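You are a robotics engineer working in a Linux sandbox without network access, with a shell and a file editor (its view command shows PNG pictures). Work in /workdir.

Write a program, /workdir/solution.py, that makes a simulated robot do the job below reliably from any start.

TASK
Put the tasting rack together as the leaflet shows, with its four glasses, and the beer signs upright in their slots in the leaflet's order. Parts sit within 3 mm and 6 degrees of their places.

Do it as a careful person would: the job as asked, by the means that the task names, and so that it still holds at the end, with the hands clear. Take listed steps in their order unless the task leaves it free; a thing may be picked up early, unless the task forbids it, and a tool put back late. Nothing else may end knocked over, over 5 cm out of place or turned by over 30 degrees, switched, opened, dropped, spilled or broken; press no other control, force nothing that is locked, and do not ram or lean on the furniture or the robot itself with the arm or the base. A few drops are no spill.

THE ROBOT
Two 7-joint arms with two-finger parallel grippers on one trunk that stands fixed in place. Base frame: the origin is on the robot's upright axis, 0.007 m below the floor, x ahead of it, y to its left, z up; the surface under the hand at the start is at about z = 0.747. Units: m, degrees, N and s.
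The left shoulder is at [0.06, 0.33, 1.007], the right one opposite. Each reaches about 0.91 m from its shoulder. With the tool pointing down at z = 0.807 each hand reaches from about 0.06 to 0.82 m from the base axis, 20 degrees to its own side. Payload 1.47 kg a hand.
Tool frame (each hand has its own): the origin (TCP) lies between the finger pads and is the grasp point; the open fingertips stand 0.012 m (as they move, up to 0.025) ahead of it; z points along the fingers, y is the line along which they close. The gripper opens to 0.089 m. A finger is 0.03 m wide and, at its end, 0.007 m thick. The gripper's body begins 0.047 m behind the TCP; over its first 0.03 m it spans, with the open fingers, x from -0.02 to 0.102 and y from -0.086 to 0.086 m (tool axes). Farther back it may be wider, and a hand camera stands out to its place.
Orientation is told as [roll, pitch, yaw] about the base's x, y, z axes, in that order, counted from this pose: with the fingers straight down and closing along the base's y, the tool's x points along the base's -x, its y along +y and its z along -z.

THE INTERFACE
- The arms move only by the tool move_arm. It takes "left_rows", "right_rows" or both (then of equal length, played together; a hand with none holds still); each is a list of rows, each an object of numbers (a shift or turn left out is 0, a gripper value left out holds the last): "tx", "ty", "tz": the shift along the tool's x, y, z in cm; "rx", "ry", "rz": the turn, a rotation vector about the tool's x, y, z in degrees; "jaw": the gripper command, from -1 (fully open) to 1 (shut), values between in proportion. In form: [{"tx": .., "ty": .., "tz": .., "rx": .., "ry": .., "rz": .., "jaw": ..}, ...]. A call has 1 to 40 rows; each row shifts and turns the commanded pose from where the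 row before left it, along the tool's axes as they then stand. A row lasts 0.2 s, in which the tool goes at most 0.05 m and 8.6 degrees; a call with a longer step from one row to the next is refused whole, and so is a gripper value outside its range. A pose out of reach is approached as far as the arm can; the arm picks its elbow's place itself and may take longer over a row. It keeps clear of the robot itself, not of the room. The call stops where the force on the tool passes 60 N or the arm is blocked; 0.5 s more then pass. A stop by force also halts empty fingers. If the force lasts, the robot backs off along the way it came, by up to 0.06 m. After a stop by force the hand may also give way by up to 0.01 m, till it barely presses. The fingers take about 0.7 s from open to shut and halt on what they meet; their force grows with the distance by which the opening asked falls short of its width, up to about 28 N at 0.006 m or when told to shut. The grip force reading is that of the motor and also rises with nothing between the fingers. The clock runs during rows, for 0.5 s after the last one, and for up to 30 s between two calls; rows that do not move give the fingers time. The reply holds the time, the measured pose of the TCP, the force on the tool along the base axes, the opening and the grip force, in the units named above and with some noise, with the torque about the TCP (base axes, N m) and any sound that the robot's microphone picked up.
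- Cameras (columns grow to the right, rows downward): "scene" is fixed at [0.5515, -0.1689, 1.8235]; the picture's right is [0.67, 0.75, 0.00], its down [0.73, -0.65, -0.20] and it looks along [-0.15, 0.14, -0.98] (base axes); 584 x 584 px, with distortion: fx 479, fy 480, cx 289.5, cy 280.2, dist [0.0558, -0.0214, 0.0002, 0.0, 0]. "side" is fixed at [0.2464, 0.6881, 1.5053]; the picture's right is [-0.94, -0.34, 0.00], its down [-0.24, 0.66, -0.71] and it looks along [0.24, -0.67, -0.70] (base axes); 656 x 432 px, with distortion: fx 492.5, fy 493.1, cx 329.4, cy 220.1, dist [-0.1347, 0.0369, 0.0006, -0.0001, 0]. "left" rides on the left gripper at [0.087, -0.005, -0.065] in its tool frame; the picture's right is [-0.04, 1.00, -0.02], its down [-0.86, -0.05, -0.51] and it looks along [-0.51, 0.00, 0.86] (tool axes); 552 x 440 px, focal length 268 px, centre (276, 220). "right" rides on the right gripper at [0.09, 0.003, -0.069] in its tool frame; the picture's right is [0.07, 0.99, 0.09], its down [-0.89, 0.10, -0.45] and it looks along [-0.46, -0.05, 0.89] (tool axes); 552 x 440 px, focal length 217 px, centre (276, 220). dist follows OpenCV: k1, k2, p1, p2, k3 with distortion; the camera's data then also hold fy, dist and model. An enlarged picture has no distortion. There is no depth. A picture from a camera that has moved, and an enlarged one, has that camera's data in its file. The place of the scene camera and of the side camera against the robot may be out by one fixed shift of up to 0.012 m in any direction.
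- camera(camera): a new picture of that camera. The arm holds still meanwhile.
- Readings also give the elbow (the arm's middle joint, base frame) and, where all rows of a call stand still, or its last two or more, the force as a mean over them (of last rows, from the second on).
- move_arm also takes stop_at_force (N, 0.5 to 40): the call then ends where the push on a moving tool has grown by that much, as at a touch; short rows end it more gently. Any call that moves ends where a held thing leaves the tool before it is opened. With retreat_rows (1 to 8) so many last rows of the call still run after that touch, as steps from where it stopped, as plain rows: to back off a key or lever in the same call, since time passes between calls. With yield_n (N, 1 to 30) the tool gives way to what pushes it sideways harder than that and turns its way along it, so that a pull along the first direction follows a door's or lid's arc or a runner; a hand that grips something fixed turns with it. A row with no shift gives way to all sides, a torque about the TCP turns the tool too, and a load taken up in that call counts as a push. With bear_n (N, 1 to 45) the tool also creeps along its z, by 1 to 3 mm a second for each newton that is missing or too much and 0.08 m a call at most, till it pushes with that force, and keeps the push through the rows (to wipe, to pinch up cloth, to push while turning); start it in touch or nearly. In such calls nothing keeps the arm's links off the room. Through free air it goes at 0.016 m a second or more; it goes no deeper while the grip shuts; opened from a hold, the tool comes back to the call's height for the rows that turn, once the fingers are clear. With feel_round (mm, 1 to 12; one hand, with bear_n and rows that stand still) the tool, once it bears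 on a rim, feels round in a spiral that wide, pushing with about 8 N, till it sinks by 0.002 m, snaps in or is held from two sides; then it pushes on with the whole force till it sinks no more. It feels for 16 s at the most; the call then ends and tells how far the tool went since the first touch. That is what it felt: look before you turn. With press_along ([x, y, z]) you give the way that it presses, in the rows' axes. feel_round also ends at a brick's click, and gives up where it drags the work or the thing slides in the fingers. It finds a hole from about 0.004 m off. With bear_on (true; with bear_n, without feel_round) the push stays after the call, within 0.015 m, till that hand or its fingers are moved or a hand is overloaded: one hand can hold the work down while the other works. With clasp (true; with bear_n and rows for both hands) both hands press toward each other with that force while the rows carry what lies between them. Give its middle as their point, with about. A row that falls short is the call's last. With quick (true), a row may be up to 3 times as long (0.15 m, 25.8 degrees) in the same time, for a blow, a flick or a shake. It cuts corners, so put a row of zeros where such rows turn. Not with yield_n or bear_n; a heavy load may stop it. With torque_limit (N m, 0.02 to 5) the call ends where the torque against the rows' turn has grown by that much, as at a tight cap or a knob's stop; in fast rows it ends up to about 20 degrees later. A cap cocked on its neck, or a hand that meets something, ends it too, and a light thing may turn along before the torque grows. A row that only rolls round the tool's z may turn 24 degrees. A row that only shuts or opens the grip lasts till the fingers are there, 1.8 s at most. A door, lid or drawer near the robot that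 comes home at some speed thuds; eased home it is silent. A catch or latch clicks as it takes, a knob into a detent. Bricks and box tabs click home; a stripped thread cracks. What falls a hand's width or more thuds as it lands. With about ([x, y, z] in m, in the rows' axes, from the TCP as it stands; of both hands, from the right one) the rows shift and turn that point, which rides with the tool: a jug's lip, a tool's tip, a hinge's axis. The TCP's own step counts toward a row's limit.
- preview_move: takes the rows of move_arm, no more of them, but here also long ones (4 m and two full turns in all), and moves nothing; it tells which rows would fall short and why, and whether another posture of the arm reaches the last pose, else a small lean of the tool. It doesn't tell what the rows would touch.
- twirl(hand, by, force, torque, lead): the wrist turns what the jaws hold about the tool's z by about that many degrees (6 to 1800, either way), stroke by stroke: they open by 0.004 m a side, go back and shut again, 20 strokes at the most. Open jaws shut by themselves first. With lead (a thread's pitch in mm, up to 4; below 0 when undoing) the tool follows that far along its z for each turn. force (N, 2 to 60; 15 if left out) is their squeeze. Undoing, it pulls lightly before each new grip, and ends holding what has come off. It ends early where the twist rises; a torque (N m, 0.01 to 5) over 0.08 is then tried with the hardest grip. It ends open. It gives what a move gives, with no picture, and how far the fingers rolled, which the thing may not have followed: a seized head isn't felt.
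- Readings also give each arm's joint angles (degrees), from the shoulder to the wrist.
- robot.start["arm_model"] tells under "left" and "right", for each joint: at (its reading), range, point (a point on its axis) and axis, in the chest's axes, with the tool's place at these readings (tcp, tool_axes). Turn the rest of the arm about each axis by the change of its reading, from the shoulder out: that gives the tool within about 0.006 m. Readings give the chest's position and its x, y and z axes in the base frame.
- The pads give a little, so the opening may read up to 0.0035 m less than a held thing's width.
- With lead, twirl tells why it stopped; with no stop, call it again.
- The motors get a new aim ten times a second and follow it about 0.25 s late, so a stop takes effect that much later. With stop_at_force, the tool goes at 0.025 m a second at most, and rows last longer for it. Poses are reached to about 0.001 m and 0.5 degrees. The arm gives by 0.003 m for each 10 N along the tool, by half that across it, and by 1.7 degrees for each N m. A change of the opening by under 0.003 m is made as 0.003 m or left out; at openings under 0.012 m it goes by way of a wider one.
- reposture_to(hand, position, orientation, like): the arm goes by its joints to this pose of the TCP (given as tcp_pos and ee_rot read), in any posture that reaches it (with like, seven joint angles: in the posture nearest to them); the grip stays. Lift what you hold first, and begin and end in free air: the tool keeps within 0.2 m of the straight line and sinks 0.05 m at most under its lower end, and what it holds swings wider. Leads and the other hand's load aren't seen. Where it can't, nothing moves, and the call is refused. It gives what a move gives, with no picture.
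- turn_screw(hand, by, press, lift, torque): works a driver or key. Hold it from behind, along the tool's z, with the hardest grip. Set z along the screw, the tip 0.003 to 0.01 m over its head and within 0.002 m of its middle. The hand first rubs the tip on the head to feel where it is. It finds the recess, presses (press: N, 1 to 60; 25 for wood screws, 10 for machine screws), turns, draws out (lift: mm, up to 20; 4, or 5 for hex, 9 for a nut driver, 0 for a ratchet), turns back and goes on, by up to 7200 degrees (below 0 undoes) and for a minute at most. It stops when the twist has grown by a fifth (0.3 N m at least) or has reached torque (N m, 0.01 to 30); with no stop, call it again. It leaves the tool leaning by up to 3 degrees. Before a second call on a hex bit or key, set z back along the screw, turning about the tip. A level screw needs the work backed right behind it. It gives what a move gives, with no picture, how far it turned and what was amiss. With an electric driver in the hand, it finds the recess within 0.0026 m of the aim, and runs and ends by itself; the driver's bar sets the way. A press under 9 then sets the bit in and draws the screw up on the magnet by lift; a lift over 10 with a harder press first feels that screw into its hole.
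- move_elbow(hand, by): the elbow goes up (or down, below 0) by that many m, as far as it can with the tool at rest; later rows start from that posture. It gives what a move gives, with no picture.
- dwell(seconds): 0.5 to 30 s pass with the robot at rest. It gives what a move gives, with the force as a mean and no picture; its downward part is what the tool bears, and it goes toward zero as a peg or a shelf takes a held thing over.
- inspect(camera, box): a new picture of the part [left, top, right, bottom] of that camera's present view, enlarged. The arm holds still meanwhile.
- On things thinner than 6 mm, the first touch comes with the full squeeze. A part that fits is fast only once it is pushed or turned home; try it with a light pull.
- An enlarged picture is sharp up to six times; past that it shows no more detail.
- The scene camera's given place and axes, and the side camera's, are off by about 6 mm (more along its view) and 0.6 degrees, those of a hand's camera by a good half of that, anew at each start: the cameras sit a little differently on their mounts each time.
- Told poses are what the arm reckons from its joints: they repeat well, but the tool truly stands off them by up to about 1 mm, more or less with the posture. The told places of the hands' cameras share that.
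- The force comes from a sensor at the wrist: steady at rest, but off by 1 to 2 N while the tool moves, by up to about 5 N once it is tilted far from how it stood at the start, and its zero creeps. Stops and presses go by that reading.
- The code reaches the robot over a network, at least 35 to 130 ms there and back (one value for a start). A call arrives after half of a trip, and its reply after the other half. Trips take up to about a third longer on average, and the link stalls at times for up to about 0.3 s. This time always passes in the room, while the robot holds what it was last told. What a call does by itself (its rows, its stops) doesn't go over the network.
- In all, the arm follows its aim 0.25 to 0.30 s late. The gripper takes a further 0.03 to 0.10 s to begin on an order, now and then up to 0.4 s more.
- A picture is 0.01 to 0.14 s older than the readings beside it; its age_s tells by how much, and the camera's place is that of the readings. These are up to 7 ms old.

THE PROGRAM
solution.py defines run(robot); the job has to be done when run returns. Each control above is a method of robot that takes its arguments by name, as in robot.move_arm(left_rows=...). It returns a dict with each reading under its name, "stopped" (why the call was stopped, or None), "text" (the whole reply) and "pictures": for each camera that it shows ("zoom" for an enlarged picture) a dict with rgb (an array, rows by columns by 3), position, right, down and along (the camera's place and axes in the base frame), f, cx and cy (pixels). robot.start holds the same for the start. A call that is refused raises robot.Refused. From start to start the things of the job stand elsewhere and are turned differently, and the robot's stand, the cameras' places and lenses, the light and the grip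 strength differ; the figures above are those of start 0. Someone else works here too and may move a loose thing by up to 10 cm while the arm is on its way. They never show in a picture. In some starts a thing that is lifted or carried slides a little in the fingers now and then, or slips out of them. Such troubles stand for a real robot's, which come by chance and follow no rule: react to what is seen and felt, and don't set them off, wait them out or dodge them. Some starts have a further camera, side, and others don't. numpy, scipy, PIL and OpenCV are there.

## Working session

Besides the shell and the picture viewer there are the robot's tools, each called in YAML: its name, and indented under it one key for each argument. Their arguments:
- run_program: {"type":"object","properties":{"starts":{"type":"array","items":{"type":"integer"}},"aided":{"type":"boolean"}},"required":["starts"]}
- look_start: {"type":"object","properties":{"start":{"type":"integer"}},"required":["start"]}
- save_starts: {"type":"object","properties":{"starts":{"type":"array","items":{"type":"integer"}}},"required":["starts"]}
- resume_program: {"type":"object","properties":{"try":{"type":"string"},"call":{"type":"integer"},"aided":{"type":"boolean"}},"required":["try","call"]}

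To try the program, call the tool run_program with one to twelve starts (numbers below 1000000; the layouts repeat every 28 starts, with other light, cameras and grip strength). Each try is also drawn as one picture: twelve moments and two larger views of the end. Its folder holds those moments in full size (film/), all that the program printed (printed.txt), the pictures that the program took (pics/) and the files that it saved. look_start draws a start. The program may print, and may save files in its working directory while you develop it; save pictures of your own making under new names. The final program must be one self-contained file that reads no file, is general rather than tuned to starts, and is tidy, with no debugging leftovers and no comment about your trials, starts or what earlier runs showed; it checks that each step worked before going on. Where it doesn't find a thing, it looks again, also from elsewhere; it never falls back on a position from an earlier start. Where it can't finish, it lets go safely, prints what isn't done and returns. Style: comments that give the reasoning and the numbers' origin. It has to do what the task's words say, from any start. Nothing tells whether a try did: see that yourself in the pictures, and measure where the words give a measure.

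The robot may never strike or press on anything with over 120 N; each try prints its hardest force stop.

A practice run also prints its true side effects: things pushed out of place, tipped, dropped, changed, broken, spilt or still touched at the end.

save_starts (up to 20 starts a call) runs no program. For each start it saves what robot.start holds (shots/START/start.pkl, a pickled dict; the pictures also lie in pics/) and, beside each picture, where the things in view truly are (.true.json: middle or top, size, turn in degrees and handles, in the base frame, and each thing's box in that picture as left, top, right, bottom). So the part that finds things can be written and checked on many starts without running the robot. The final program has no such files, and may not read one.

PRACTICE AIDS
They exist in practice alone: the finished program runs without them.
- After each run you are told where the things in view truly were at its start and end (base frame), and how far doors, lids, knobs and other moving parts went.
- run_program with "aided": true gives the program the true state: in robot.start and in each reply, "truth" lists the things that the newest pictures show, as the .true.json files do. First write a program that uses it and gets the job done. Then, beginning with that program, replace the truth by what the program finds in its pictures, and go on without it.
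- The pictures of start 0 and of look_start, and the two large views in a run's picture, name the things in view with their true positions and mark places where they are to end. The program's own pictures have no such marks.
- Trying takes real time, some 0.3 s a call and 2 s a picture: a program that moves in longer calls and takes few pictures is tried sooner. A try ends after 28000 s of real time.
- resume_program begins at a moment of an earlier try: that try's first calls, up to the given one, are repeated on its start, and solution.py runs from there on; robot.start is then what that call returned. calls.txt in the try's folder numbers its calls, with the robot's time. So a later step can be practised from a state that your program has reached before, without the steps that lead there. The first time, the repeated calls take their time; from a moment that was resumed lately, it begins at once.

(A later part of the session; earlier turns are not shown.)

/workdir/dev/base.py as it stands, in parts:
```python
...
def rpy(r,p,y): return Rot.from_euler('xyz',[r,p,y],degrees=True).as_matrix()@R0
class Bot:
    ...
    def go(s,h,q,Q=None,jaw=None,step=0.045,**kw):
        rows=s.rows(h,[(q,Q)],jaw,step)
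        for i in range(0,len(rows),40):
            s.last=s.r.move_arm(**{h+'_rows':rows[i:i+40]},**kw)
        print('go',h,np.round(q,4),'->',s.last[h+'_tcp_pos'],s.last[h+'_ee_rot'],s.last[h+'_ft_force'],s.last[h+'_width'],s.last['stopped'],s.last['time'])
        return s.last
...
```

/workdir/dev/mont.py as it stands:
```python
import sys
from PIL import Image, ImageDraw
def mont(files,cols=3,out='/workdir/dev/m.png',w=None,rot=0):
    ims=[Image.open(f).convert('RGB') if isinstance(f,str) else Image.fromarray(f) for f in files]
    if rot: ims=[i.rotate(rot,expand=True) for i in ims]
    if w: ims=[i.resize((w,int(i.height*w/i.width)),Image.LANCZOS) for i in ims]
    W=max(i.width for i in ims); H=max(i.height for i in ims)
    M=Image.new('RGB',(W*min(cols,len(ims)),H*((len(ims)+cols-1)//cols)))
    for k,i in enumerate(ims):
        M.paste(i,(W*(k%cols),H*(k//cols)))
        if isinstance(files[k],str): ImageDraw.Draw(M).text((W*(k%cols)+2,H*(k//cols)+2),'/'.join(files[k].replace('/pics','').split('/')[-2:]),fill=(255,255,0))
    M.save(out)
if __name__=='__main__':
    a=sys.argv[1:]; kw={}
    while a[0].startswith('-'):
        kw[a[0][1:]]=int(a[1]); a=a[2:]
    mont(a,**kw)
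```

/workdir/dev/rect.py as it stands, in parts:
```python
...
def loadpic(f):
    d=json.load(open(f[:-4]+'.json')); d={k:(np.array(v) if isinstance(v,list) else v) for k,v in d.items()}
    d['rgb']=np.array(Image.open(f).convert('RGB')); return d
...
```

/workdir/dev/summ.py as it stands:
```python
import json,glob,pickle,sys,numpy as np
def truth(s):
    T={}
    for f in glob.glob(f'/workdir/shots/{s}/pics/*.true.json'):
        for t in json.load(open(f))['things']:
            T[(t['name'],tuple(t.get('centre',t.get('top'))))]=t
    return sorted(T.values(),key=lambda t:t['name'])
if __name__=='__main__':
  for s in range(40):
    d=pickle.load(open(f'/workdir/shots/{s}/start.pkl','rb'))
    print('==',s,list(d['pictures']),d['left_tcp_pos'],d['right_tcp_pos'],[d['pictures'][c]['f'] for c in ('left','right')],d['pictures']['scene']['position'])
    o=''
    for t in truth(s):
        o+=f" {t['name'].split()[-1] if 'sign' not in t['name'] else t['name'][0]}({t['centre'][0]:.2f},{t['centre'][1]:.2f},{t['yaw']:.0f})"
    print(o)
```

View /workdir/dev/m.png

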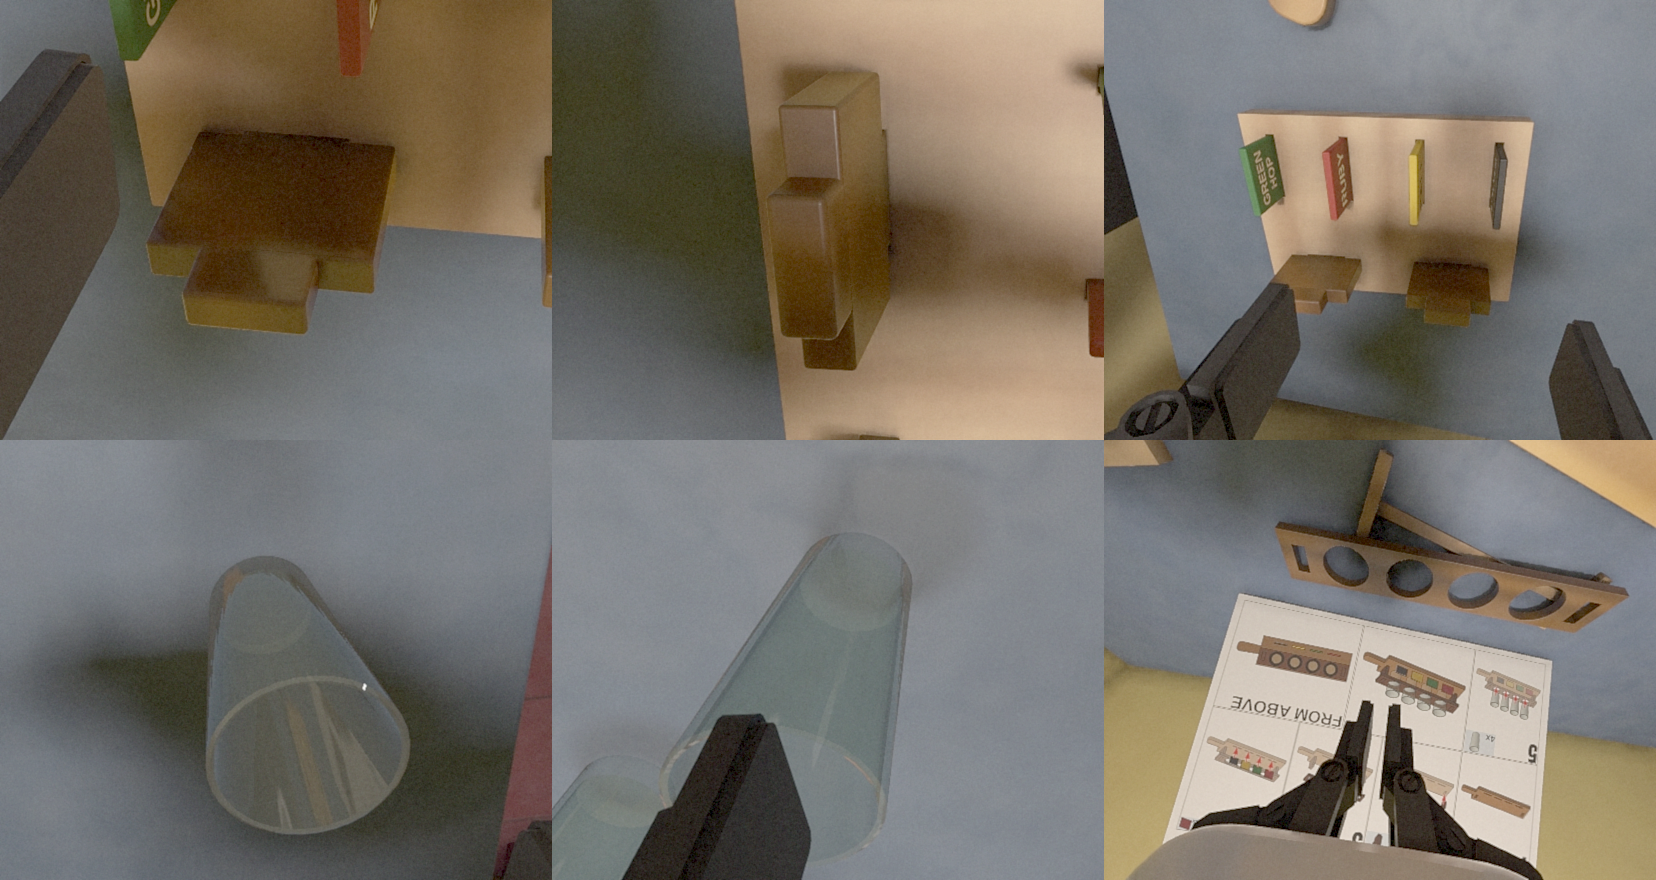

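```bash
mkdir -p /workdir/src && cd /workdir && cat > src/a_geom.py <<'E'
import itertools

import cv2
import numpy as np
from scipy.spatial.transform import Rotation

MM = 0.001
DEG = np.pi / 180
X, Y, Z = np.eye(3)


# ---------------------------------------------------------------------------
# Frames (4 x 4 matrices; metres and radians throughout)
# ---------------------------------------------------------------------------

def frame(position=(0, 0, 0), rotation=None):
    T = np.eye(4)
    T[:3, 3] = position
    if rotation is not None:
        T[:3, :3] = rotation
    return T


def shift(x=0.0, y=0.0, z=0.0):
    return frame((x, y, z))


def turn(vector):
    return frame(rotation=Rotation.from_rotvec(vector).as_matrix())


def flat(position, yaw):
    """A level frame at this position."""
    return frame(position) @ turn(Z * yaw)


def nudge(six):
    """The frame of a shift (first three) and a rotation vector (last three)."""
    return frame(six[:3]) @ turn(six[3:])


def six_of(T):
    return np.r_[T[:3, 3], Rotation.from_matrix(T[:3, :3]).as_rotvec()]


def inverse(T):
    return frame(-T[:3, :3].T @ T[:3, 3], T[:3, :3].T)


def apply(T, points):
    return np.asarray(points) @ T[:3, :3].T + T[:3, 3]


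def yaw_of(T):
    return np.arctan2(T[1, 0], T[0, 0])


def lean_of(T):
    """The angle between a frame's z and the vertical."""
    return np.arccos(np.clip(T[2, 2], -1, 1))


def wrap(angle, period=2 * np.pi):
    return (angle + period / 2) % period - period / 2


def norm(v):
    return np.linalg.norm(v, axis=-1)


def unit(v):
    return v / np.maximum(norm(v), 1e-12)[..., None]


def dot(a, b):
    return (a * b).sum(-1)


def spread(x, y, z, rx, ry, rz):
    """Standard deviations of a pose along and about its own axes, given in mm and degrees."""
    return np.array([x * MM, y * MM, z * MM, rx * DEG, ry * DEG, rz * DEG])
E
cat > src/b_shapes.py <<'E'


# ---------------------------------------------------------------------------
# The kit's shapes
# ---------------------------------------------------------------------------
# Proportions in mm for a kit whose rail is 340 mm long, measured in enlarged
# pictures. All parts of a kit share one size factor, which is found by looking.

BOARD = (340.0, 113.4, 18.6)        # the paddle without its handle
HANDLE = (82.0, 35.0)
MORTISE = (13.4, 31.4)
MORTISE_X, RACK_Y = 150.0, 21.5     # the uprights' places on the board
SLOT = (48.6, 6.2)
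SLOT_Y = -37.5
STATIONS = (102.0, 34.0, -34.0, -102.0)   # slots and glass holes, from the handle on
RAIL = (340.0, 60.0, 12.2)
RAIL_MORTISE = (13.6, 31.6)
HOLE_RADIUS = 25.0
UPRIGHT = (60.0, 12.2, 43.0)        # between its shoulders
TENON = (30.0, 12.4)                # width and length, the same at both ends
SIGN = (47.4, 5.0, 43.2)
SIGN_DEPTH = 9.6                    # how deep a sign stands in a slot
GLASS = (19.0, 27.0, 95.0)          # radius at the foot and at the rim, height
GLASS_WALL = 1.5
BLOCK = (148.0, 202.0, 18.6)
BEVEL = 0.8

TAPS = np.linspace(-0.4, 0.4, 5)    # where a piece of edge is sampled, along its length


class Shape:
    """The sharp edges of a thing and the boxes with which it hides others, in mm."""

    def __init__(self):
        self.lines, self.rings, self.solids = [], [], []
        self._pieces = {}

    def line(self, a, b, normals, widths, bevel=0.0):
        """An edge between two faces, with their outward normals and their widths."""
        self.lines.append((np.array(a, float), np.array(b, float), np.array(normals, float), widths, bevel))

    def box(self, centre, size, bevel=0.0, without=None):
        """A solid box; the edges round the face whose normal is `without` are left out."""
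        centre, half = np.array(centre, float), np.array(size) / 2
        self.solids.append((centre, half))
        for k in range(3):
            i, j = (k + 1) % 3, (k + 2) % 3
            for si, sj in itertools.product((-1, 1), repeat=2):
                normals = np.eye(3)[[i, j]] * [[si], [sj]]
                if without is not None and (normals @ without).max() > 0.5:
                    continue
                middle, along = centre + normals.sum(0) * half, np.eye(3)[k] * half
                self.line(middle - along, middle + along, normals, (size[j], size[i]), bevel)

    def pocket(self, x, y, size, depth):
        """The rim of a rectangular hole in the face z = 0."""
        for k, side in itertools.product((0, 1), (-1, 1)):
            out, along = np.eye(3)[k] * side, np.eye(3)[1 - k] * size[1 - k] / 2
            middle = np.array([x, y, 0]) + out * size[k] / 2
            self.line(middle - along, middle + along, (Z, -out), (10.0, depth))

    def pieces(self, length, eye):
        """The edges cut into pieces: sample points, face normals, face widths, bevel."""
        if length not in self._pieces:
            parts = [cut_line(*line, length) for line in self.lines]
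            parts += [cut_ring(*ring, length) for ring in self.rings]
            self._pieces[length] = [np.concatenate(column) for column in zip(*parts)]
        return self._pieces[length]


def cut_line(a, b, normals, widths, bevel, length):
    trim = unit(b - a) * max(bevel, 0.1 * length)       # corners are blurred or rounded
    a, b = a + trim, b - trim
    n = max(1, int(round(norm(b - a) / length)))
    t = (np.arange(n)[:, None] + 0.5 + TAPS) / n
    return (a + t[..., None] * (b - a), np.tile(normals, (n, 1, 1)),
            np.tile(np.array(widths, float), (n, 1)), np.full(n, bevel))


def cut_ring(centre, radius, up, outward, widths, length):
    """A level circle between a flat face (normal `up` * z) and a wall (`outward` = 1 or -1)."""
    n = max(12, int(round(2 * np.pi * radius / length)))
    angle = (np.arange(n)[:, None] + TAPS) * 2 * np.pi / n
    radial = np.stack([np.cos(angle), np.sin(angle), 0 * angle], -1)
    normals = np.stack([np.tile(Z * up, (n, 1)), outward * radial[:, 2]], 1)
    return centre + radius * radial, normals, np.tile(np.array(widths, float), (n, 1)), np.zeros(n)


class GlassShape(Shape):
    """A see-through cone, origin under its foot. Its outline depends on the eye's place."""

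    def pieces(self, length, eye):
        foot, rim, height = GLASS
        wide = (99.0, 99.0)
        parts = [cut_ring(Z * height, rim, 1, 1, wide, length),
                 cut_ring(Z * height, rim - GLASS_WALL, 1, -1, wide, length)]
        slope = (rim - foot) / height
        grazing = (foot + slope * eye[2]) / max(norm(eye[:2]), 1e-6)
        if grazing < 0.97:
            ring = cut_ring(Z * 0.0, foot, -1, 1, wide, length)
            ring[1][:, 1] = unit(ring[1][:, 1] - slope * Z)
            parts.append(ring)
            for side in (-1, 1):
                angle = np.arctan2(eye[1], eye[0]) + side * np.arccos(max(grazing, -1))
                out = np.array([np.cos(angle), np.sin(angle), 0])
                parts.append(cut_line(out * foot, out * rim + Z * height,
                                      np.array([unit(eye), -unit(eye)]), wide, 0.0, length))
        return [np.concatenate(column) for column in zip(*parts)]


def paddle_shape():
    """Origin in the middle of the board's top, x toward the handle, the slots at -y."""
    shape = Shape()
    shape.box((0, 0, -BOARD[2] / 2), BOARD)
    shape.solids.append((np.array([(BOARD[0] + HANDLE[0]) / 2, 0, -BOARD[2] / 2]),
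                         np.array([*HANDLE, BOARD[2] + 2]) / 2))
    for x in (-MORTISE_X, MORTISE_X):
        shape.pocket(x, RACK_Y, MORTISE, TENON[1])
    for x in STATIONS:
        shape.pocket(x, SLOT_Y, SLOT, SIGN_DEPTH)
    return shape


def rail_shape():
    """Origin in the middle of its top, x along it."""
    shape = Shape()
    shape.box((0, 0, -RAIL[2] / 2), RAIL)
    for x in (-MORTISE_X, MORTISE_X):
        shape.pocket(x, 0, RAIL_MORTISE, RAIL[2])
    shape.rings = [(X * x, HOLE_RADIUS, 1, -1, (10.0, RAIL[2])) for x in STATIONS]
    return shape


def upright_shape():
    """Origin between its lower shoulders, y through its thickness."""
    shape = Shape()
    tenon = (TENON[0], UPRIGHT[1], TENON[1])
    shape.box((0, 0, UPRIGHT[2] / 2), UPRIGHT, BEVEL)
    whole, shape.lines = shape.lines, []
    for a, b, *faces in whole:
        if a[0] == b[0]:
            shape.line(a, b, *faces)
        else:                                           # the tenons are flush with the faces
            shoulder = X * (UPRIGHT[0] - TENON[0]) / 2
            shape.line(a, a + shoulder, *faces)
            shape.line(b - shoulder, b, *faces)
    shape.box((0, 0, UPRIGHT[2] + TENON[1] / 2), tenon, BEVEL, without=-Z)
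    shape.box((0, 0, -TENON[1] / 2), tenon, BEVEL, without=Z)
    return shape


def sign_shape():
    """Origin where it leaves its slot, y through its thickness."""
    shape = Shape()
    shape.box((0, 0, SIGN[2] / 2 - SIGN_DEPTH), SIGN, BEVEL)
    return shape


def block_shape():
    """Origin in the middle of its top; the uprights stand at +x, the signs at -x."""
    shape = Shape()
    shape.box((0, 0, -BLOCK[2] / 2), BLOCK)
    return shape
E
cat > src/c_fit.py <<'E'


# ---------------------------------------------------------------------------
# Pictures, and fitting shapes to their edges
# ---------------------------------------------------------------------------

class Pose:
    """A frame that a fit may change."""

    def __init__(self, T=None):
        self.T = np.eye(4) if T is None else T


class Size:
    """Metres for each mm of the nominal shapes."""

    def __init__(self, unit_length=MM):
        self.mm = unit_length


class Body(Pose):
    def __init__(self, name, shape, size, T=None):
        super().__init__(T)
        self.name, self.shape, self.size = name, shape, size

    def solids(self):
        return [(self.T @ frame(centre * self.size.mm), half * self.size.mm)
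                for centre, half in self.shape.solids]


class View:
    """A picture. `mount` corrects its camera's told place, `wobble` this picture's alone."""

    def __init__(self, picture, mount, wobble=None, screens=()):
        self.rgb = np.ascontiguousarray(picture["rgb"])
        self.smooth = cv2.GaussianBlur(self.rgb.astype(np.float32), (0, 0), 0.7)
        self.told = frame(picture["position"], Rotation.from_matrix(
            np.array([picture[k] for k in ("right", "down", "along")]).T).as_matrix())
        self.focal = np.array([picture["f"], picture.get("fy", picture["f"])], float)
        # The told centre counts from the picture's corner, arrays from the first pixel's middle.
        self.centre = np.array([picture["cx"], picture["cy"]], float) - 0.5
        self.distortion = picture.get("dist")
        self.extent = np.array(self.rgb.shape[1::-1])
        self.mount, self.wobble = mount, wobble or Pose()
        self.screens = list(screens)                    # boxes round the robot's own parts

    @property
    def T(self):
        return self.told @ self.mount.T @ self.wobble.T

    def project(self, points):
        """Pixels of base-frame points; far outside for those that the lens cannot see."""
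        local = apply(inverse(self.T), points)
        unseen = local[..., 2] < 0.01
        ray = local[..., :2] / np.maximum(local[..., 2:], 0.01)
        if self.distortion is not None:
            k1, k2, p1, p2, k3 = self.distortion
            x, y, r2 = ray[..., 0], ray[..., 1], dot(ray, ray)
            unseen = unseen | (r2 > 1.2)                # the polynomial folds back out there
            ray = ray * (1 + r2 * (k1 + r2 * (k2 + r2 * k3)))[..., None] + np.stack(
                [2 * p1 * x * y + p2 * (r2 + 2 * x * x), p1 * (r2 + 2 * y * y) + 2 * p2 * x * y], -1)
        return np.where(unseen[..., None], -1e4, ray * self.focal + self.centre)

    def shows(self, pixels, margin=0.0):
        return ((pixels >= margin) & (pixels <= self.extent - 1 - margin)).all(-1)

    def colours(self, pixels):
        grid = pixels.reshape(len(pixels), -1, 2).astype(np.float32)
        found = cv2.remap(self.smooth, grid, None, cv2.INTER_LINEAR, borderMode=cv2.BORDER_REPLICATE)
        return found.reshape(*pixels.shape[:-1], 3)


def hidden(points, eye, boxes):
    """Which points have one of the boxes (frame, half size) between them and the eye."""
    result = np.zeros(len(points), bool)
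    for T, half in boxes:
        back = inverse(T)
        start = apply(back, points)
        way = apply(back, eye) - start + 1e-12
        inner = half - 0.45 * MM                        # so that a box does not hide its own edges
        low, high = (-inner - start) / way, (inner - start) / way
        enter = np.minimum(low, high).max(1)
        leave = np.maximum(low, high).min(1)
        result |= (enter < leave) & (leave > 0) & (enter < 1)
    return result


def outline(view, body, others=(), piece=12):
    """A body's edges as this picture should show them, in pieces about `piece` pixels long.

    Returns each piece's middle (body frame), its sample pixels and its normal in the picture.
    """
    mm, eye = body.size.mm, view.T[:3, 3]
    local_eye = apply(inverse(body.T), eye) / mm
    per_pixel = norm(local_eye) / view.focal[0]
    length = 2 ** (np.clip(round(2 * np.log2(piece * per_pixel)), 0, 8) / 2)
    taps, normals, widths, bevel = body.shape.pieces(length, local_eye)
    sight = unit(local_eye - taps[:, 2])
    facing = dot(normals, sight[:, None])
    # A face seen almost edge-on has its two edges too near each other to be told apart.
    across = facing * widths * view.focal[0] / norm(local_eye - taps[:, 2])[:, None]
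    keep = (across > 3).any(1) & ~((across > 0.7) & (across <= 3)).any(1)
    # On a rounded edge the outline lies where the line of sight grazes it.
    diagonal = normals.sum(1)
    graze = unit(np.cross(taps[:, -1] - taps[:, 0], sight))
    graze *= np.sign(dot(graze, diagonal))[:, None]
    graze = np.where((facing > 0).all(1)[:, None], unit(diagonal), graze)
    taps = (taps + (bevel[:, None] * (graze - diagonal))[:, None])[keep] * mm
    pixels = view.project(apply(body.T, taps))
    along = pixels[:, -1] - pixels[:, 0]
    keep = view.shows(pixels, 3).all(1) & (norm(along) > 1.5)
    boxes = view.screens + [box for thing in {body, *others} for box in thing.solids()]
    keep[keep] = ~hidden(apply(body.T, taps[keep, 2]), eye, boxes)
    return taps[keep, 2], pixels[keep], unit(along[keep, ::-1] * [1, -1])


class Edges:
    """How strongly a picture shows an edge at each offset across each piece of an outline."""

    def __init__(self, view, body, others, reach):
        self.view, self.body, self.reach = view, body, reach
        self.points, pixels, self.normals = outline(view, body, others)
        self.count = len(self.points)
        self.pixels = pixels[:, 2]
        if not self.count:
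            return
        steps = np.arange(-reach - 2, reach + 3)
        grid = pixels[:, :, None] + steps[:, None] * self.normals[:, None, None]
        profile = view.colours(grid).mean(1)
        slope = norm(profile[:, 2:] - profile[:, :-2])
        # Most offsets show no edge, so their slope measures the picture's grain.
        grain = max(np.percentile(slope, 35), 0.5)
        slope *= view.shows(grid[:, 2, 1:-1], 1)
        before, here, after = slope[:, :-2], slope[:, 1:-1], slope[:, 2:]
        peak = (here >= before) & (here > after)
        bend = np.minimum(before - 2 * here + after, -1e-6)
        self.offsets = steps[2:-2] + np.where(peak, (before - after) / (2 * bend), 0)
        excess = np.maximum(here / grain - 1.8, 0) * peak
        self.strength = excess / (excess + 2.5)

    def slopes(self, unknown):
        """Pixels that each piece moves across itself for a unit change of an unknown."""
        to_camera = inverse(self.view.T) @ self.body.T
        seen = apply(to_camera, self.points)
        scaled = self.normals * self.view.focal / seen[:, 2:]
        gradient = np.c_[scaled, -dot(scaled, seen[:, :2]) / seen[:, 2]]
        in_body = gradient @ to_camera[:3, :3]
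        if unknown is self.body:
            return np.c_[in_body, np.cross(self.points, in_body)]
        if unknown is self.view.mount or unknown is self.view.wobble:
            return -np.c_[gradient, np.cross(seen, gradient)]
        if unknown is self.body.size:
            return dot(in_body, self.points)[:, None]
        return np.zeros((self.count, 1 if isinstance(unknown, Size) else 6))

    def matched(self):
        """For each piece, whether the picture has an edge right on it."""
        if not self.count:
            return np.zeros(0, bool)
        return (self.strength * (np.abs(self.offsets) < 1.3)).max(1) > 0.2


def support(views, body, others=()):
    """The share of a body's visible edges that the pictures confirm, and their number."""
    matched = np.concatenate([Edges(view, body, others, 12).matched() for view in views])
    return (matched.mean() if len(matched) else 0.0), len(matched)


def best_guess(strength, slopes, origin, reach, rng):
    """Search the whole prior for the step that puts the most pieces on edges.

    Steps are in standard deviations. A crowd of guesses is scored on blurred edges, and the
    best breed a tighter crowd on sharper ones, so that a near, wrong edge does not trap the fit.
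    """
    rows = np.arange(len(strength))
    offsets = np.arange(-reach, reach + 1)
    metric = np.linalg.eigh(slopes.T @ slopes / len(slopes))
    pixels_per_unit = np.sqrt(np.maximum(metric[0], 1e-9))
    crowd = rng.normal(size=(1500, len(origin))) * 1.2 - origin
    crowd[0] = 0
    blur = max(pixels_per_unit.max() / 4, 1.5)
    while True:
        kernel = np.exp(-0.5 * ((offsets[:, None] - offsets) / blur) ** 2)
        # A high power mean acts as a maximum: two edges side by side count no more than one.
        table = np.pad((strength ** 4 @ kernel ** 4) ** 0.25, ((0, 0), (1, 1)))
        index = np.clip(np.rint(crowd @ slopes.T).astype(int) + reach + 1, 0, 2 * reach + 2)
        score = table[rows, index].mean(1) - 0.002 * dot(crowd + origin, crowd + origin)
        best = crowd[np.argsort(-score)[:40]]
        if blur <= 1.0:
            return best[0]
        scatter = np.minimum(0.6 * blur / pixels_per_unit, 0.5)
        young = np.repeat(best, 15, 0)
        crowd = np.r_[best, young + (rng.normal(size=young.shape) * scatter) @ metric[1].T]
        blur = max(blur * 0.75, 1.0)


def fit(views, bodies, priors, others=(), search=True, rounds=3):
    """Change the unknowns in `priors` (Pose or Size: its spread) till the bodies fit the pictures."""
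    rng = np.random.default_rng(0)
    priors = {unknown: np.atleast_1d(sigma) for unknown, sigma in priors.items()}
    sigma = np.concatenate(list(priors.values()))
    free = sigma > 0
    total = np.zeros(free.sum())
    others = [*others, *bodies]

    def measure(reach):
        found = [Edges(view, body, others, reach) for view in views for body in bodies]
        found = [edges for edges in found if edges.count]
        if not found:
            return None
        slopes = np.concatenate([np.hstack([edges.slopes(u) for u in priors]) for edges in found])
        return (np.concatenate([edges.strength for edges in found]),
                np.concatenate([edges.offsets for edges in found]), (slopes * sigma)[:, free])

    for round_number in range(rounds):
        measured = measure(10)
        if measured is None:
            return
        step = np.zeros(len(total))
        if search and round_number == 0:
            reach = int(np.clip(2.5 * np.percentile(norm(measured[2]), 90), 10, 110))
            measured = measure(reach)
            some = slice(None, None, len(measured[0]) // 400 + 1)
            step = best_guess(measured[0][some], measured[2][some], total, reach, rng)
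        strength, offsets, slopes = measured
        rows = np.arange(len(strength))
        for window in (3.0, 2.2, 1.6, 1.2, 0.9, 0.9) if round_number < rounds - 1 else (1.2, 0.9, 0.7, 0.7):
            closeness = strength * np.exp(-0.5 * ((offsets - (slopes @ step)[:, None]) / window) ** 2)
            nearest = closeness.argmax(1)
            weighted = slopes.T * closeness[rows, nearest] / window ** 2
            step = np.linalg.solve(weighted @ slopes + np.eye(len(total)),
                                   weighted @ offsets[rows, nearest] - total)
        total += step
        change = np.zeros(len(sigma))
        change[free] = step * sigma[free]
        for unknown, part in zip(priors, np.split(change, np.cumsum([len(s) for s in priors.values()]))):
            if isinstance(unknown, Size):
                unknown.mm *= 1 + part[0]
            else:
                unknown.T = unknown.T @ nudge(part)
E
cat > dev/lib.py <<'E'
import glob,pickle,sys,json,time
sys.path.insert(0,'/workdir/dev')
from mont import mont
from summ import truth
from rect import loadpic
for _f in sorted(glob.glob('/workdir/src/[a-z]_*.py')): exec(compile(open(_f).read(),_f,'exec'))
np.set_printoptions(precision=4,suppress=True,linewidth=160)
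def draw(view,bodies,others=(),gam=0.7,up=1):
    im=(255*(view.rgb/255.)**gam).astype(np.uint8)
    if up>1: im=cv2.resize(im,None,fx=up,fy=up,interpolation=cv2.INTER_CUBIC)
    for b in bodies:
        e=Edges(view,b,[*bodies,*others],12)
        for p,m in zip(e.pixels,e.matched()):
            q=((p+0.5)*up-0.5)*16
            cv2.circle(im,(int(q[0]),int(q[1])),18,(0,255,0) if m else (255,0,0),-1,cv2.LINE_AA,4)
    return im
def mmdeg(T):
    s=six_of(T); return np.round(np.r_[s[:3]/MM,s[3:]/DEG],2)
E
cat > dev/t1.py <<'E'
exec(open('/workdir/dev/lib.py').read())
L=pickle.load(open('/workdir/runs/004_start0/log.pkl','rb'))
size=Size(); mount=Pose()
pad=Body('paddle',paddle_shape(),size,flat([0.46,-0.058,0.7655],-108*DEG)@shift(-0.041))
groups=[]
for i in range(15):
    if L[i][2]['f']<300: groups.append([]); w=Pose()
    groups[-1].append(View(L[i][2],mount,w))
t=time.time()
for g in groups:
    fit(g[:1],[pad],{g[0].wobble:spread(3,3,4,.4,.4,.5)})
    fit(g,[pad],{g[0].wobble:spread(3,3,4,.4,.4,.5)},search=False)
    print(mmdeg(g[0].wobble.T),support(g,pad))
print(time.time()-t)
mont([draw(v,[pad]) for g in groups[1:4:2] for v in g])
E
python3 dev/t1.py
```

```text
[-0.56  3.09 -6.38  0.27 -0.19 -0.55] (np.float64(0.974025974025974), 308)
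[-1.03  3.09 -7.03  0.31  0.14 -0.4 ] (np.float64(0.9359605911330049), 203)
[-0.92  3.05 -6.99  0.45 -0.2  -0.49] (np.float64(0.9606557377049181), 305)
[-0.79  2.46 -6.07  0.16 -0.11 -0.45] (np.float64(0.9658634538152611), 498)
[-1.68  5.67 -5.59  0.83  0.1  -0.53] (np.float64(0.8941798941798942), 378)
0.15616202354431152
```

View /workdir/dev/m.png

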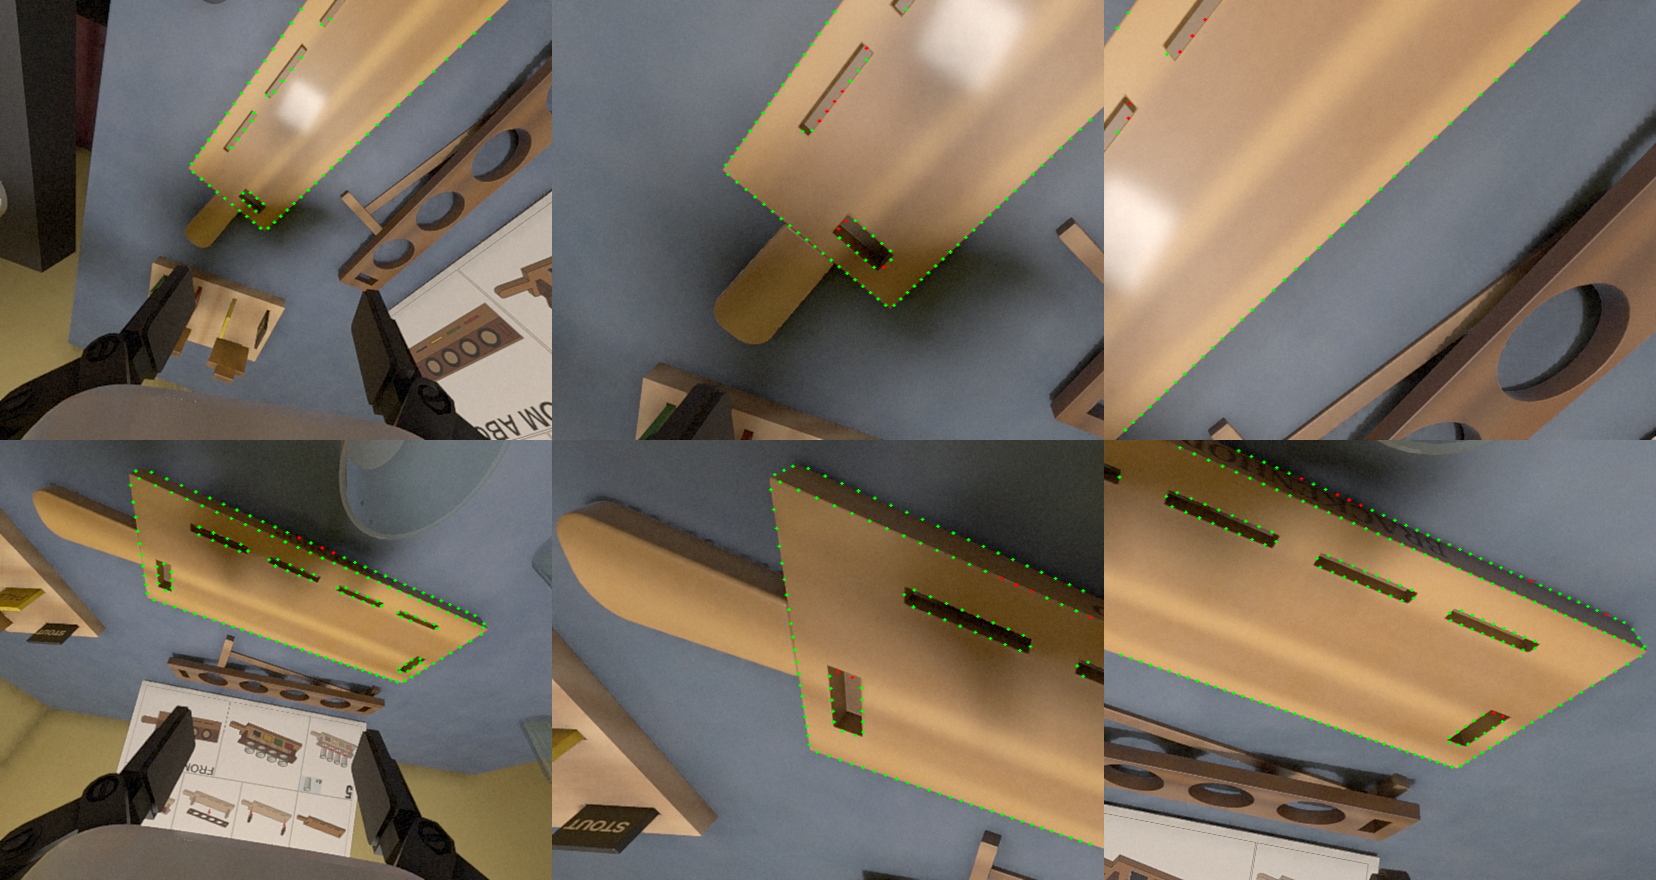

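```bash
cd /workdir && python3 - <<'E'
s=open('src/c_fit.py').read()
s=s.replace('''class Size:
''','''class Error(Pose):
    """A small correction of a told pose; a fit expects it to be nil."""


class Size:
''')
s=s.replace("wobble or Pose()","wobble or Error()")
s=s.replace('''    total = np.zeros(free.sum())
''','''    total = np.concatenate([six_of(unknown.T) if isinstance(unknown, Error) else 0 * s
                            for unknown, s in priors.items()])[free] / sigma[free]
''')
open('src/c_fit.py','w').write(s)
E
cat > dev/dims.py <<'E'
# joint solve of poses and model dimensions (dev only)
MAKERS={'paddle':lambda:paddle_shape(),'rail':lambda:rail_shape(),'upright':lambda:upright_shape(),'sign':lambda:sign_shape(),'block':lambda:block_shape(),'glass':lambda:GlassShape()}
def getd(n):
    return globals()[n] if isinstance(n,str) else globals()[n[0]][n[1]]
def setd(n,v):
    if isinstance(n,str): globals()[n]=v
    else:
        l=list(globals()[n[0]]); l[n[1]]=v; globals()[n[0]]=tuple(l)
def rebuild(bodies):
    for b in bodies: b.shape=MAKERS[b.name.split()[-1]]()
FSC=0.;DCX=0.;DCY=0.
def setcam(views):
    for v in views:
        if not hasattr(v,'f0'): v.f0=v.focal.copy(); v.c0=v.centre.copy()
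        v.focal=v.f0*(1+FSC/100); v.centre=v.c0+[DCX,DCY]
def solve_dims(pairs,priors,names,iters=6,others=()):
    bodies={b for v,b in pairs}; views={v for v,b in pairs}
    priors={u:np.atleast_1d(s) for u,s in priors.items()}
    sigma=np.concatenate([*priors.values(),np.full(len(names),1.0)]); free=sigma>0
    occ=lambda v:[b for w,b in pairs if w is v]+list(others)
    for it in range(iters):
        setcam(views)
        E=[Edges(v,b,occ(v),10) for v,b in pairs]; E=[e for e in E if e.count]
        J=np.concatenate([np.hstack([e.slopes(u) for u in priors]) for e in E]); cols=[]
        for n in names:
            v0=getd(n); setd(n,v0+1e-5); rebuild(bodies); setcam(views); c=[]
            for e in E:
                px=outline(e.view,e.body,occ(e.view))[1][:,2]
                c.append(dot(px-e.pixels,e.normals)/1e-5 if len(px)==e.count else np.zeros(e.count))
            cols.append(np.concatenate(c)); setd(n,v0)
        rebuild(bodies); setcam(views)
        J=(np.c_[(J,*cols)]*sigma)[:,free]
        S=np.concatenate([e.strength for e in E]); O=np.concatenate([e.offsets for e in E]); rows=np.arange(len(S))
        total=np.concatenate([six_of(u.T) if isinstance(u,Error) else 0*s for u,s in priors.items()]+[np.zeros(len(names))])[free]/sigma[free]
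        step=np.zeros(len(total))
        for w in ((2.5,2,1.5,1.2) if it<iters-3 else (1.2,.9,.7)):
            c=S*np.exp(-.5*((O-(J@step)[:,None])/w)**2); k=c.argmax(1); W=J.T*c[rows,k]/w**2
            H=W@J+np.eye(len(total)); step=np.linalg.solve(H,W@O[rows,k]-total)
        ch=np.zeros(len(sigma)); ch[free]=step*sigma[free]
        sd=np.zeros(len(sigma)); sd[free]=np.sqrt(np.diag(np.linalg.inv(H)))*sigma[free]
        i=0
        for u,s in priors.items():
            p=ch[i:i+len(s)]; u.sd=sd[i:i+len(s)]; i+=len(s)
            if isinstance(u,Size): u.mm*=1+p[0]
            else: u.T=u.T@nudge(p)
        for n,d in zip(names,ch[i:]): setd(n,getd(n)+d)
        rebuild(bodies)
    r=O[rows,k]-J@step; g=c[rows,k]>0.1
    print('inl',g.mean().round(3),len(g),'rms',r[g].std().round(3),' '.join(f"{n if isinstance(n,str) else n[0]+str(n[1])}={getd(n):.2f}({s:.2f})" for n,s in zip(names,sd[i:])))
E
cat > dev/t1.py <<'E'
exec(open('/workdir/dev/lib.py').read()); exec(open('/workdir/dev/dims.py').read())
L=pickle.load(open('/workdir/runs/004_start0/log.pkl','rb'))
size=Size(); mount=Error()
pad=Body('paddle',paddle_shape(),size,flat([0.46,-0.058,0.7655],-108*DEG)@shift(-0.041))
groups=[]
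for i in range(31):
    if L[i][2]['f']<300: groups.append([]); w=Error()
    groups[-1].append(View(L[i][2],mount,w))
for g in groups[:5]:
    fit(g[:1],[pad],{g[0].wobble:spread(3,3,4,.4,.4,.5)})
    fit(g,[pad],{g[0].wobble:spread(3,3,4,.4,.4,.5)},search=False)
pri={mount:spread(3,3,5,.4,.4,.4),size:0.05,pad:spread(10,10,10,0,0,3)}
for g in groups[:5]: pri[g[0].wobble]=spread(.4,.4,.4,.06,.06,.06)
pairs=[(v,pad) for g in groups[:5] for v in g]
names=[('BOARD',1),('BOARD',2),('MORTISE',0),('MORTISE',1),'MORTISE_X','RACK_Y',('SLOT',0),('SLOT',1),'SLOT_Y']+[('STATIONS',i) for i in range(4)]
solve_dims(pairs,pri,names+['FSC','DCX','DCY'])
print(mmdeg(mount.T),mount.sd*1000,size.mm,size.sd,mmdeg(pad.T@shift(0.041)),pad.sd)
for g in groups[:5]: print(mmdeg(g[0].wobble.T))
FSC=DCX=DCY=0
solve_dims(pairs,pri,names)
print(mmdeg(mount.T),mount.sd*1000,size.mm,size.sd,mmdeg(pad.T@shift(0.041)),pad.sd)
for g in groups[:5]: print(mmdeg(g[0].wobble.T))
rail=Body('rail',rail_shape(),size,flat([0.635,-0.054,0.764],-95*DEG)@turn(X*-10*DEG)@shift(z=0.006))
rv=[v for g in groups[4:7] for v in g]
fit(rv,[rail],{rail:spread(2,2,2,2,1,1)}); print(support(rv,rail))
pri[rail]=spread(2,2,2,2,1,1)
blk=Body('block',block_shape(),size,flat([0.455,-0.386,0.7655],-86*DEG))
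parts=[Body('upright',upright_shape(),size,flat([x,y,0.7655],a*DEG)) for x,y,a in ((.407,-.436,4),(.509,-.429,2))]
parts+=[Body('sign',sign_shape(),size,flat([x,y,0.7655],94*DEG)) for x,y in ((.373,-.355),(.426,-.352),(.479,-.348),(.533,-.345))]
bv=[v for g in groups[7:11] for v in g]
for fs in (('014_right','015_zoom','016_zoom'),('019_right','020_zoom')):
    w=Error(); groups.append([View(loadpic(f'/workdir/runs/003_start0/pics/{f}.png'),mount,w) for f in fs]); bv+=groups[-1]
fit(bv,[blk],{blk:spread(2,2,2,0,0,1)},parts); pri[blk]=spread(2,2,2,0,0,1)
for p in parts:
    p.T[2,3]=blk.T[2,3]
    pri[p]=spread(1,1,0.1,1,1,1); fit(bv,[p],{p:pri[p]},parts+[blk]); print(support(bv,p,parts+[blk]))
for g in groups: pri[g[0].wobble]=spread(.4,.4,.4,.06,.06,.06)
pairs+=[(v,rail) for v in rv]+[(v,b) for v in bv for b in parts+[blk]]
solve_dims(pairs,pri,[('RAIL',0),('RAIL',1),('RAIL',2),('RAIL_MORTISE',0),('RAIL_MORTISE',1),'HOLE_RADIUS',('BLOCK',0),('BLOCK',1),('BLOCK',2),('UPRIGHT',0),('UPRIGHT',1),('UPRIGHT',2),('TENON',0),('TENON',1),('SIGN',0),('SIGN',1),('SIGN',2),'BEVEL'])
print(mmdeg(mount.T),mount.sd*1000,size.mm,mmdeg(pad.T),mmdeg(blk.T))
for g in groups: print(mmdeg(g[0].wobble.T))
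for p in parts: print(mmdeg(inverse(blk.T)@p.T))
mont([draw(v,parts+[blk]) for v in (bv[3],bv[-4],bv[-3])])
E
python3 dev/t1.py
```

```text
inl 0.986 1754 rms 0.398 BOARD1=113.11(0.05) BOARD2=18.00(0.14) MORTISE0=13.58(0.09) MORTISE1=32.09(0.14) MORTISE_X=150.42(0.05) RACK_Y=20.58(0.07) SLOT0=48.79(0.10) SLOT1=6.46(0.05) SLOT_Y=-37.05(0.03) STATIONS0=101.99(0.11) STATIONS1=34.06(0.12) STATIONS2=-33.99(0.13) STATIONS3=-101.98(0.15) FSC=-0.36(0.20) DCX=0.02(0.11) DCY=-0.56(0.10)
[-0.68  2.06 -3.66  0.48 -0.16 -0.26] [0.3805 0.8419 1.6949 0.8612 1.3321 1.9161] 0.0009944042915601698 [0.0054] [ 459.23  -58.08  764.69   -0.     -0.   -108.25] [0.0004 0.0003 0.001  0.     0.     0.0022]
[ 0.1   0.09  0.11 -0.   -0.    0.  ]
[-0.14  0.03 -0.18  0.02  0.04 -0.01]
[ 0.05 -0.12  0.01  0.01 -0.03  0.06]
[ 0.   -0.05  0.05 -0.02 -0.03  0.02]
[-0.02  0.08 -0.01 -0.    0.01 -0.08]
inl 0.985 1734 rms 0.395 BOARD1=113.12(0.05) BOARD2=17.98(0.14) MORTISE0=13.59(0.09) MORTISE1=32.09(0.14) MORTISE_X=150.40(0.05) RACK_Y=20.59(0.07) SLOT0=48.79(0.10) SLOT1=6.46(0.05) SLOT_Y=-37.04(0.03) STATIONS0=102.01(0.11) STATIONS1=34.05(0.12) STATIONS2=-34.00(0.13) STATIONS3=-101.98(0.15)
[-0.67  2.02 -4.32  0.42 -0.17 -0.24] [0.3792 0.831  1.6768 0.8295 1.3341 1.8952] 0.000993845663014276 [0.0054] [ 459.2   -58.1   764.59   -0.     -0.   -108.27] [0.0004 0.0003 0.001  0.     0.     0.0022]
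[ 0.11  0.1   0.13 -0.    0.    0.  ]
[-0.15  0.01 -0.17  0.02  0.03 -0.01]
[ 0.06 -0.11 -0.01  0.   -0.03  0.06]
[ 0.   -0.06  0.06 -0.02 -0.02  0.02]
[-0.04  0.1  -0.04  0.01  0.01 -0.08]
(np.float64(0.8655518394648829), 1495)
(np.float64(0.6658823529411765), 425)
(np.float64(0.7747747747747747), 222)
(np.float64(0.8512820512820513), 195)
(np.float64(0.8894009216589862), 217)
(np.float64(0.9485294117647058), 136)
(np.float64(0.9203539823008849), 113)
inl 0.95 5075 rms 0.4 RAIL0=339.31(0.17) RAIL1=59.65(0.09) RAIL2=11.59(0.13) RAIL_MORTISE0=13.53(0.09) RAIL_MORTISE1=31.88(0.17) HOLE_RADIUS=24.93(0.03) BLOCK0=148.96(0.30) BLOCK1=202.72(0.40) BLOCK2=17.53(0.47) UPRIGHT0=60.31(0.15) UPRIGHT1=12.40(0.11) UPRIGHT2=41.89(0.20) TENON0=30.58(0.14) TENON1=12.99(0.10) SIGN0=47.77(0.16) SIGN1=5.27(0.09) SIGN2=43.78(0.22) BEVEL=1.41(0.19)
[-0.61  2.48 -5.28  0.37 -0.1  -0.34] [0.2126 0.224  0.5223 0.5208 0.854  1.2704] 0.0009945223538576822 [ 471.86  -18.75  765.6    -0.     -0.   -108.14] [ 454.94 -385.92  764.66    0.      0.    -86.28]
[ 0.1  -0.01  0.01  0.02 -0.   -0.01]
[-0.28 -0.27 -0.38  0.05  0.03 -0.02]
[ 0.03  0.03 -0.02  0.01 -0.03  0.06]
[-0.06  0.11  0.1  -0.01 -0.    0.03]
[ 0.14 -0.16 -0.24  0.06  0.01 -0.08]
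[ 0.25  0.03  0.8  -0.06 -0.04  0.05]
[-0.27 -0.03 -0.31 -0.03 -0.02 -0.06]
[ 0.09 -0.05 -0.11 -0.02 -0.01  0.03]
[-0.02 -0.06  0.1   0.01 -0.01  0.02]
[ 0.01  0.05  0.28  0.01  0.04 -0.  ]
[-0.05  0.06 -0.19 -0.03  0.    0.01]
[ 0.06  0.02  0.02  0.01 -0.01 -0.02]
[-0.01  0.32 -0.11 -0.01  0.03 -0.01]
[ 46.48 -51.52  -0.12  -0.41   0.    90.16]
[46.33 51.51  0.12  0.01 -0.74 88.17]
[-36.07 -80.29   0.1    0.1    0.02 179.92]
[-35.87 -27.37   0.33  -0.12   2.07 179.89]
[-35.77  26.93  -0.    -0.84  -0.24 179.81]
[-36.03  80.79   0.06  -0.82  -1.29 179.6 ]
```

View /workdir/dev/m.png

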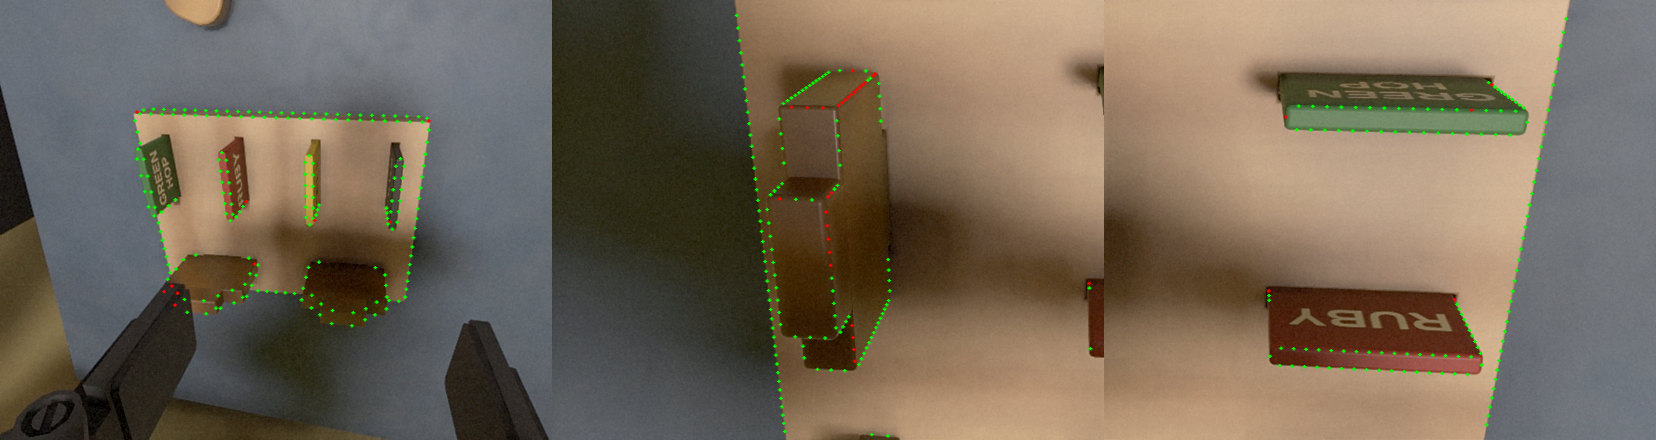

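```bash
cd /workdir
cat dev/base.py > solution.py; cat >> solution.py <<'E'
def run(robot):
    b=Bot(robot)
    def J(h='right'): print('   ',b.last[h+'_joint angles'],b.last[h+'_elbow'])
    b.go('left',[0.38,0.35,1.05],rpy(0,0,60)); J('left')
    b.go('right',[0.45,-0.30,0.92],rpy(0,0,-90)); J()
    b.last=robot.move_elbow(hand='right',by=0.1); print(b.last['stopped'],b.last['time'],b.last['text'][:150]); J()
    for p,y in (([0.5,0.15,0.85],-90),([0.42,-0.43,0.85],-180),([0.7,-0.43,0.85],-180),([0.5,0.15,0.85],-180),([0.3,-0.38,0.85],-90),([0.5,0.1,0.85],0),([0.42,-0.35,0.85],-90)):
        b.go('right',p,rpy(0,0,y)); J()
    b.go('right',[0.48,-0.08,0.85],rpy(0,0,-90))
    for k in range(3):
        b.last=robot.move_arm(right_rows=[{}]); print('still',b.last['right_tcp_pos'],b.last['right_ee_rot'])
    for k in range(6):
        b.last=robot.move_arm(right_rows=[{'tx':0.02}]); print('0.2mm',b.last['right_tcp_pos'],b.last['right_ee_rot'])
    for k in range(6):
        b.last=robot.move_arm(right_rows=[{'tx':-0.02,'rz':0.1}]); print('-0.2mm',b.last['right_tcp_pos'],b.last['right_ee_rot'])
    for k in range(5): b.go('right',[0.50,-0.06,0.85],rpy(0,0,-80))
    r=robot.preview_move(right_rows=[{'ty':10},{'ty':10},{'ty':10}]); print(r)
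    r=robot.preview_move(right_rows=[{'ty':10}]); print(r)
    r=robot.camera(camera='left'); print(r.keys())
    r=robot.inspect(camera='left',box=[100,100,160,130]); print(r['text'],{k:(v.shape if k=='rgb' else v) for k,v in r['pictures']['zoom'].items()})
    r=robot.inspect(camera='left',box=[100,100,200,330]); print(r['text'],{k:(v.shape if k=='rgb' else v) for k,v in r['pictures']['zoom'].items()})
    try:
        r=robot.inspect(camera='left',box=[-50,-30,150,130]); print(r['text'],{k:(v.shape if k=='rgb' else v) for k,v in r['pictures']['zoom'].items()})
    except robot.Refused as e: print('ref',e)
E
```

```text
(no output)
```

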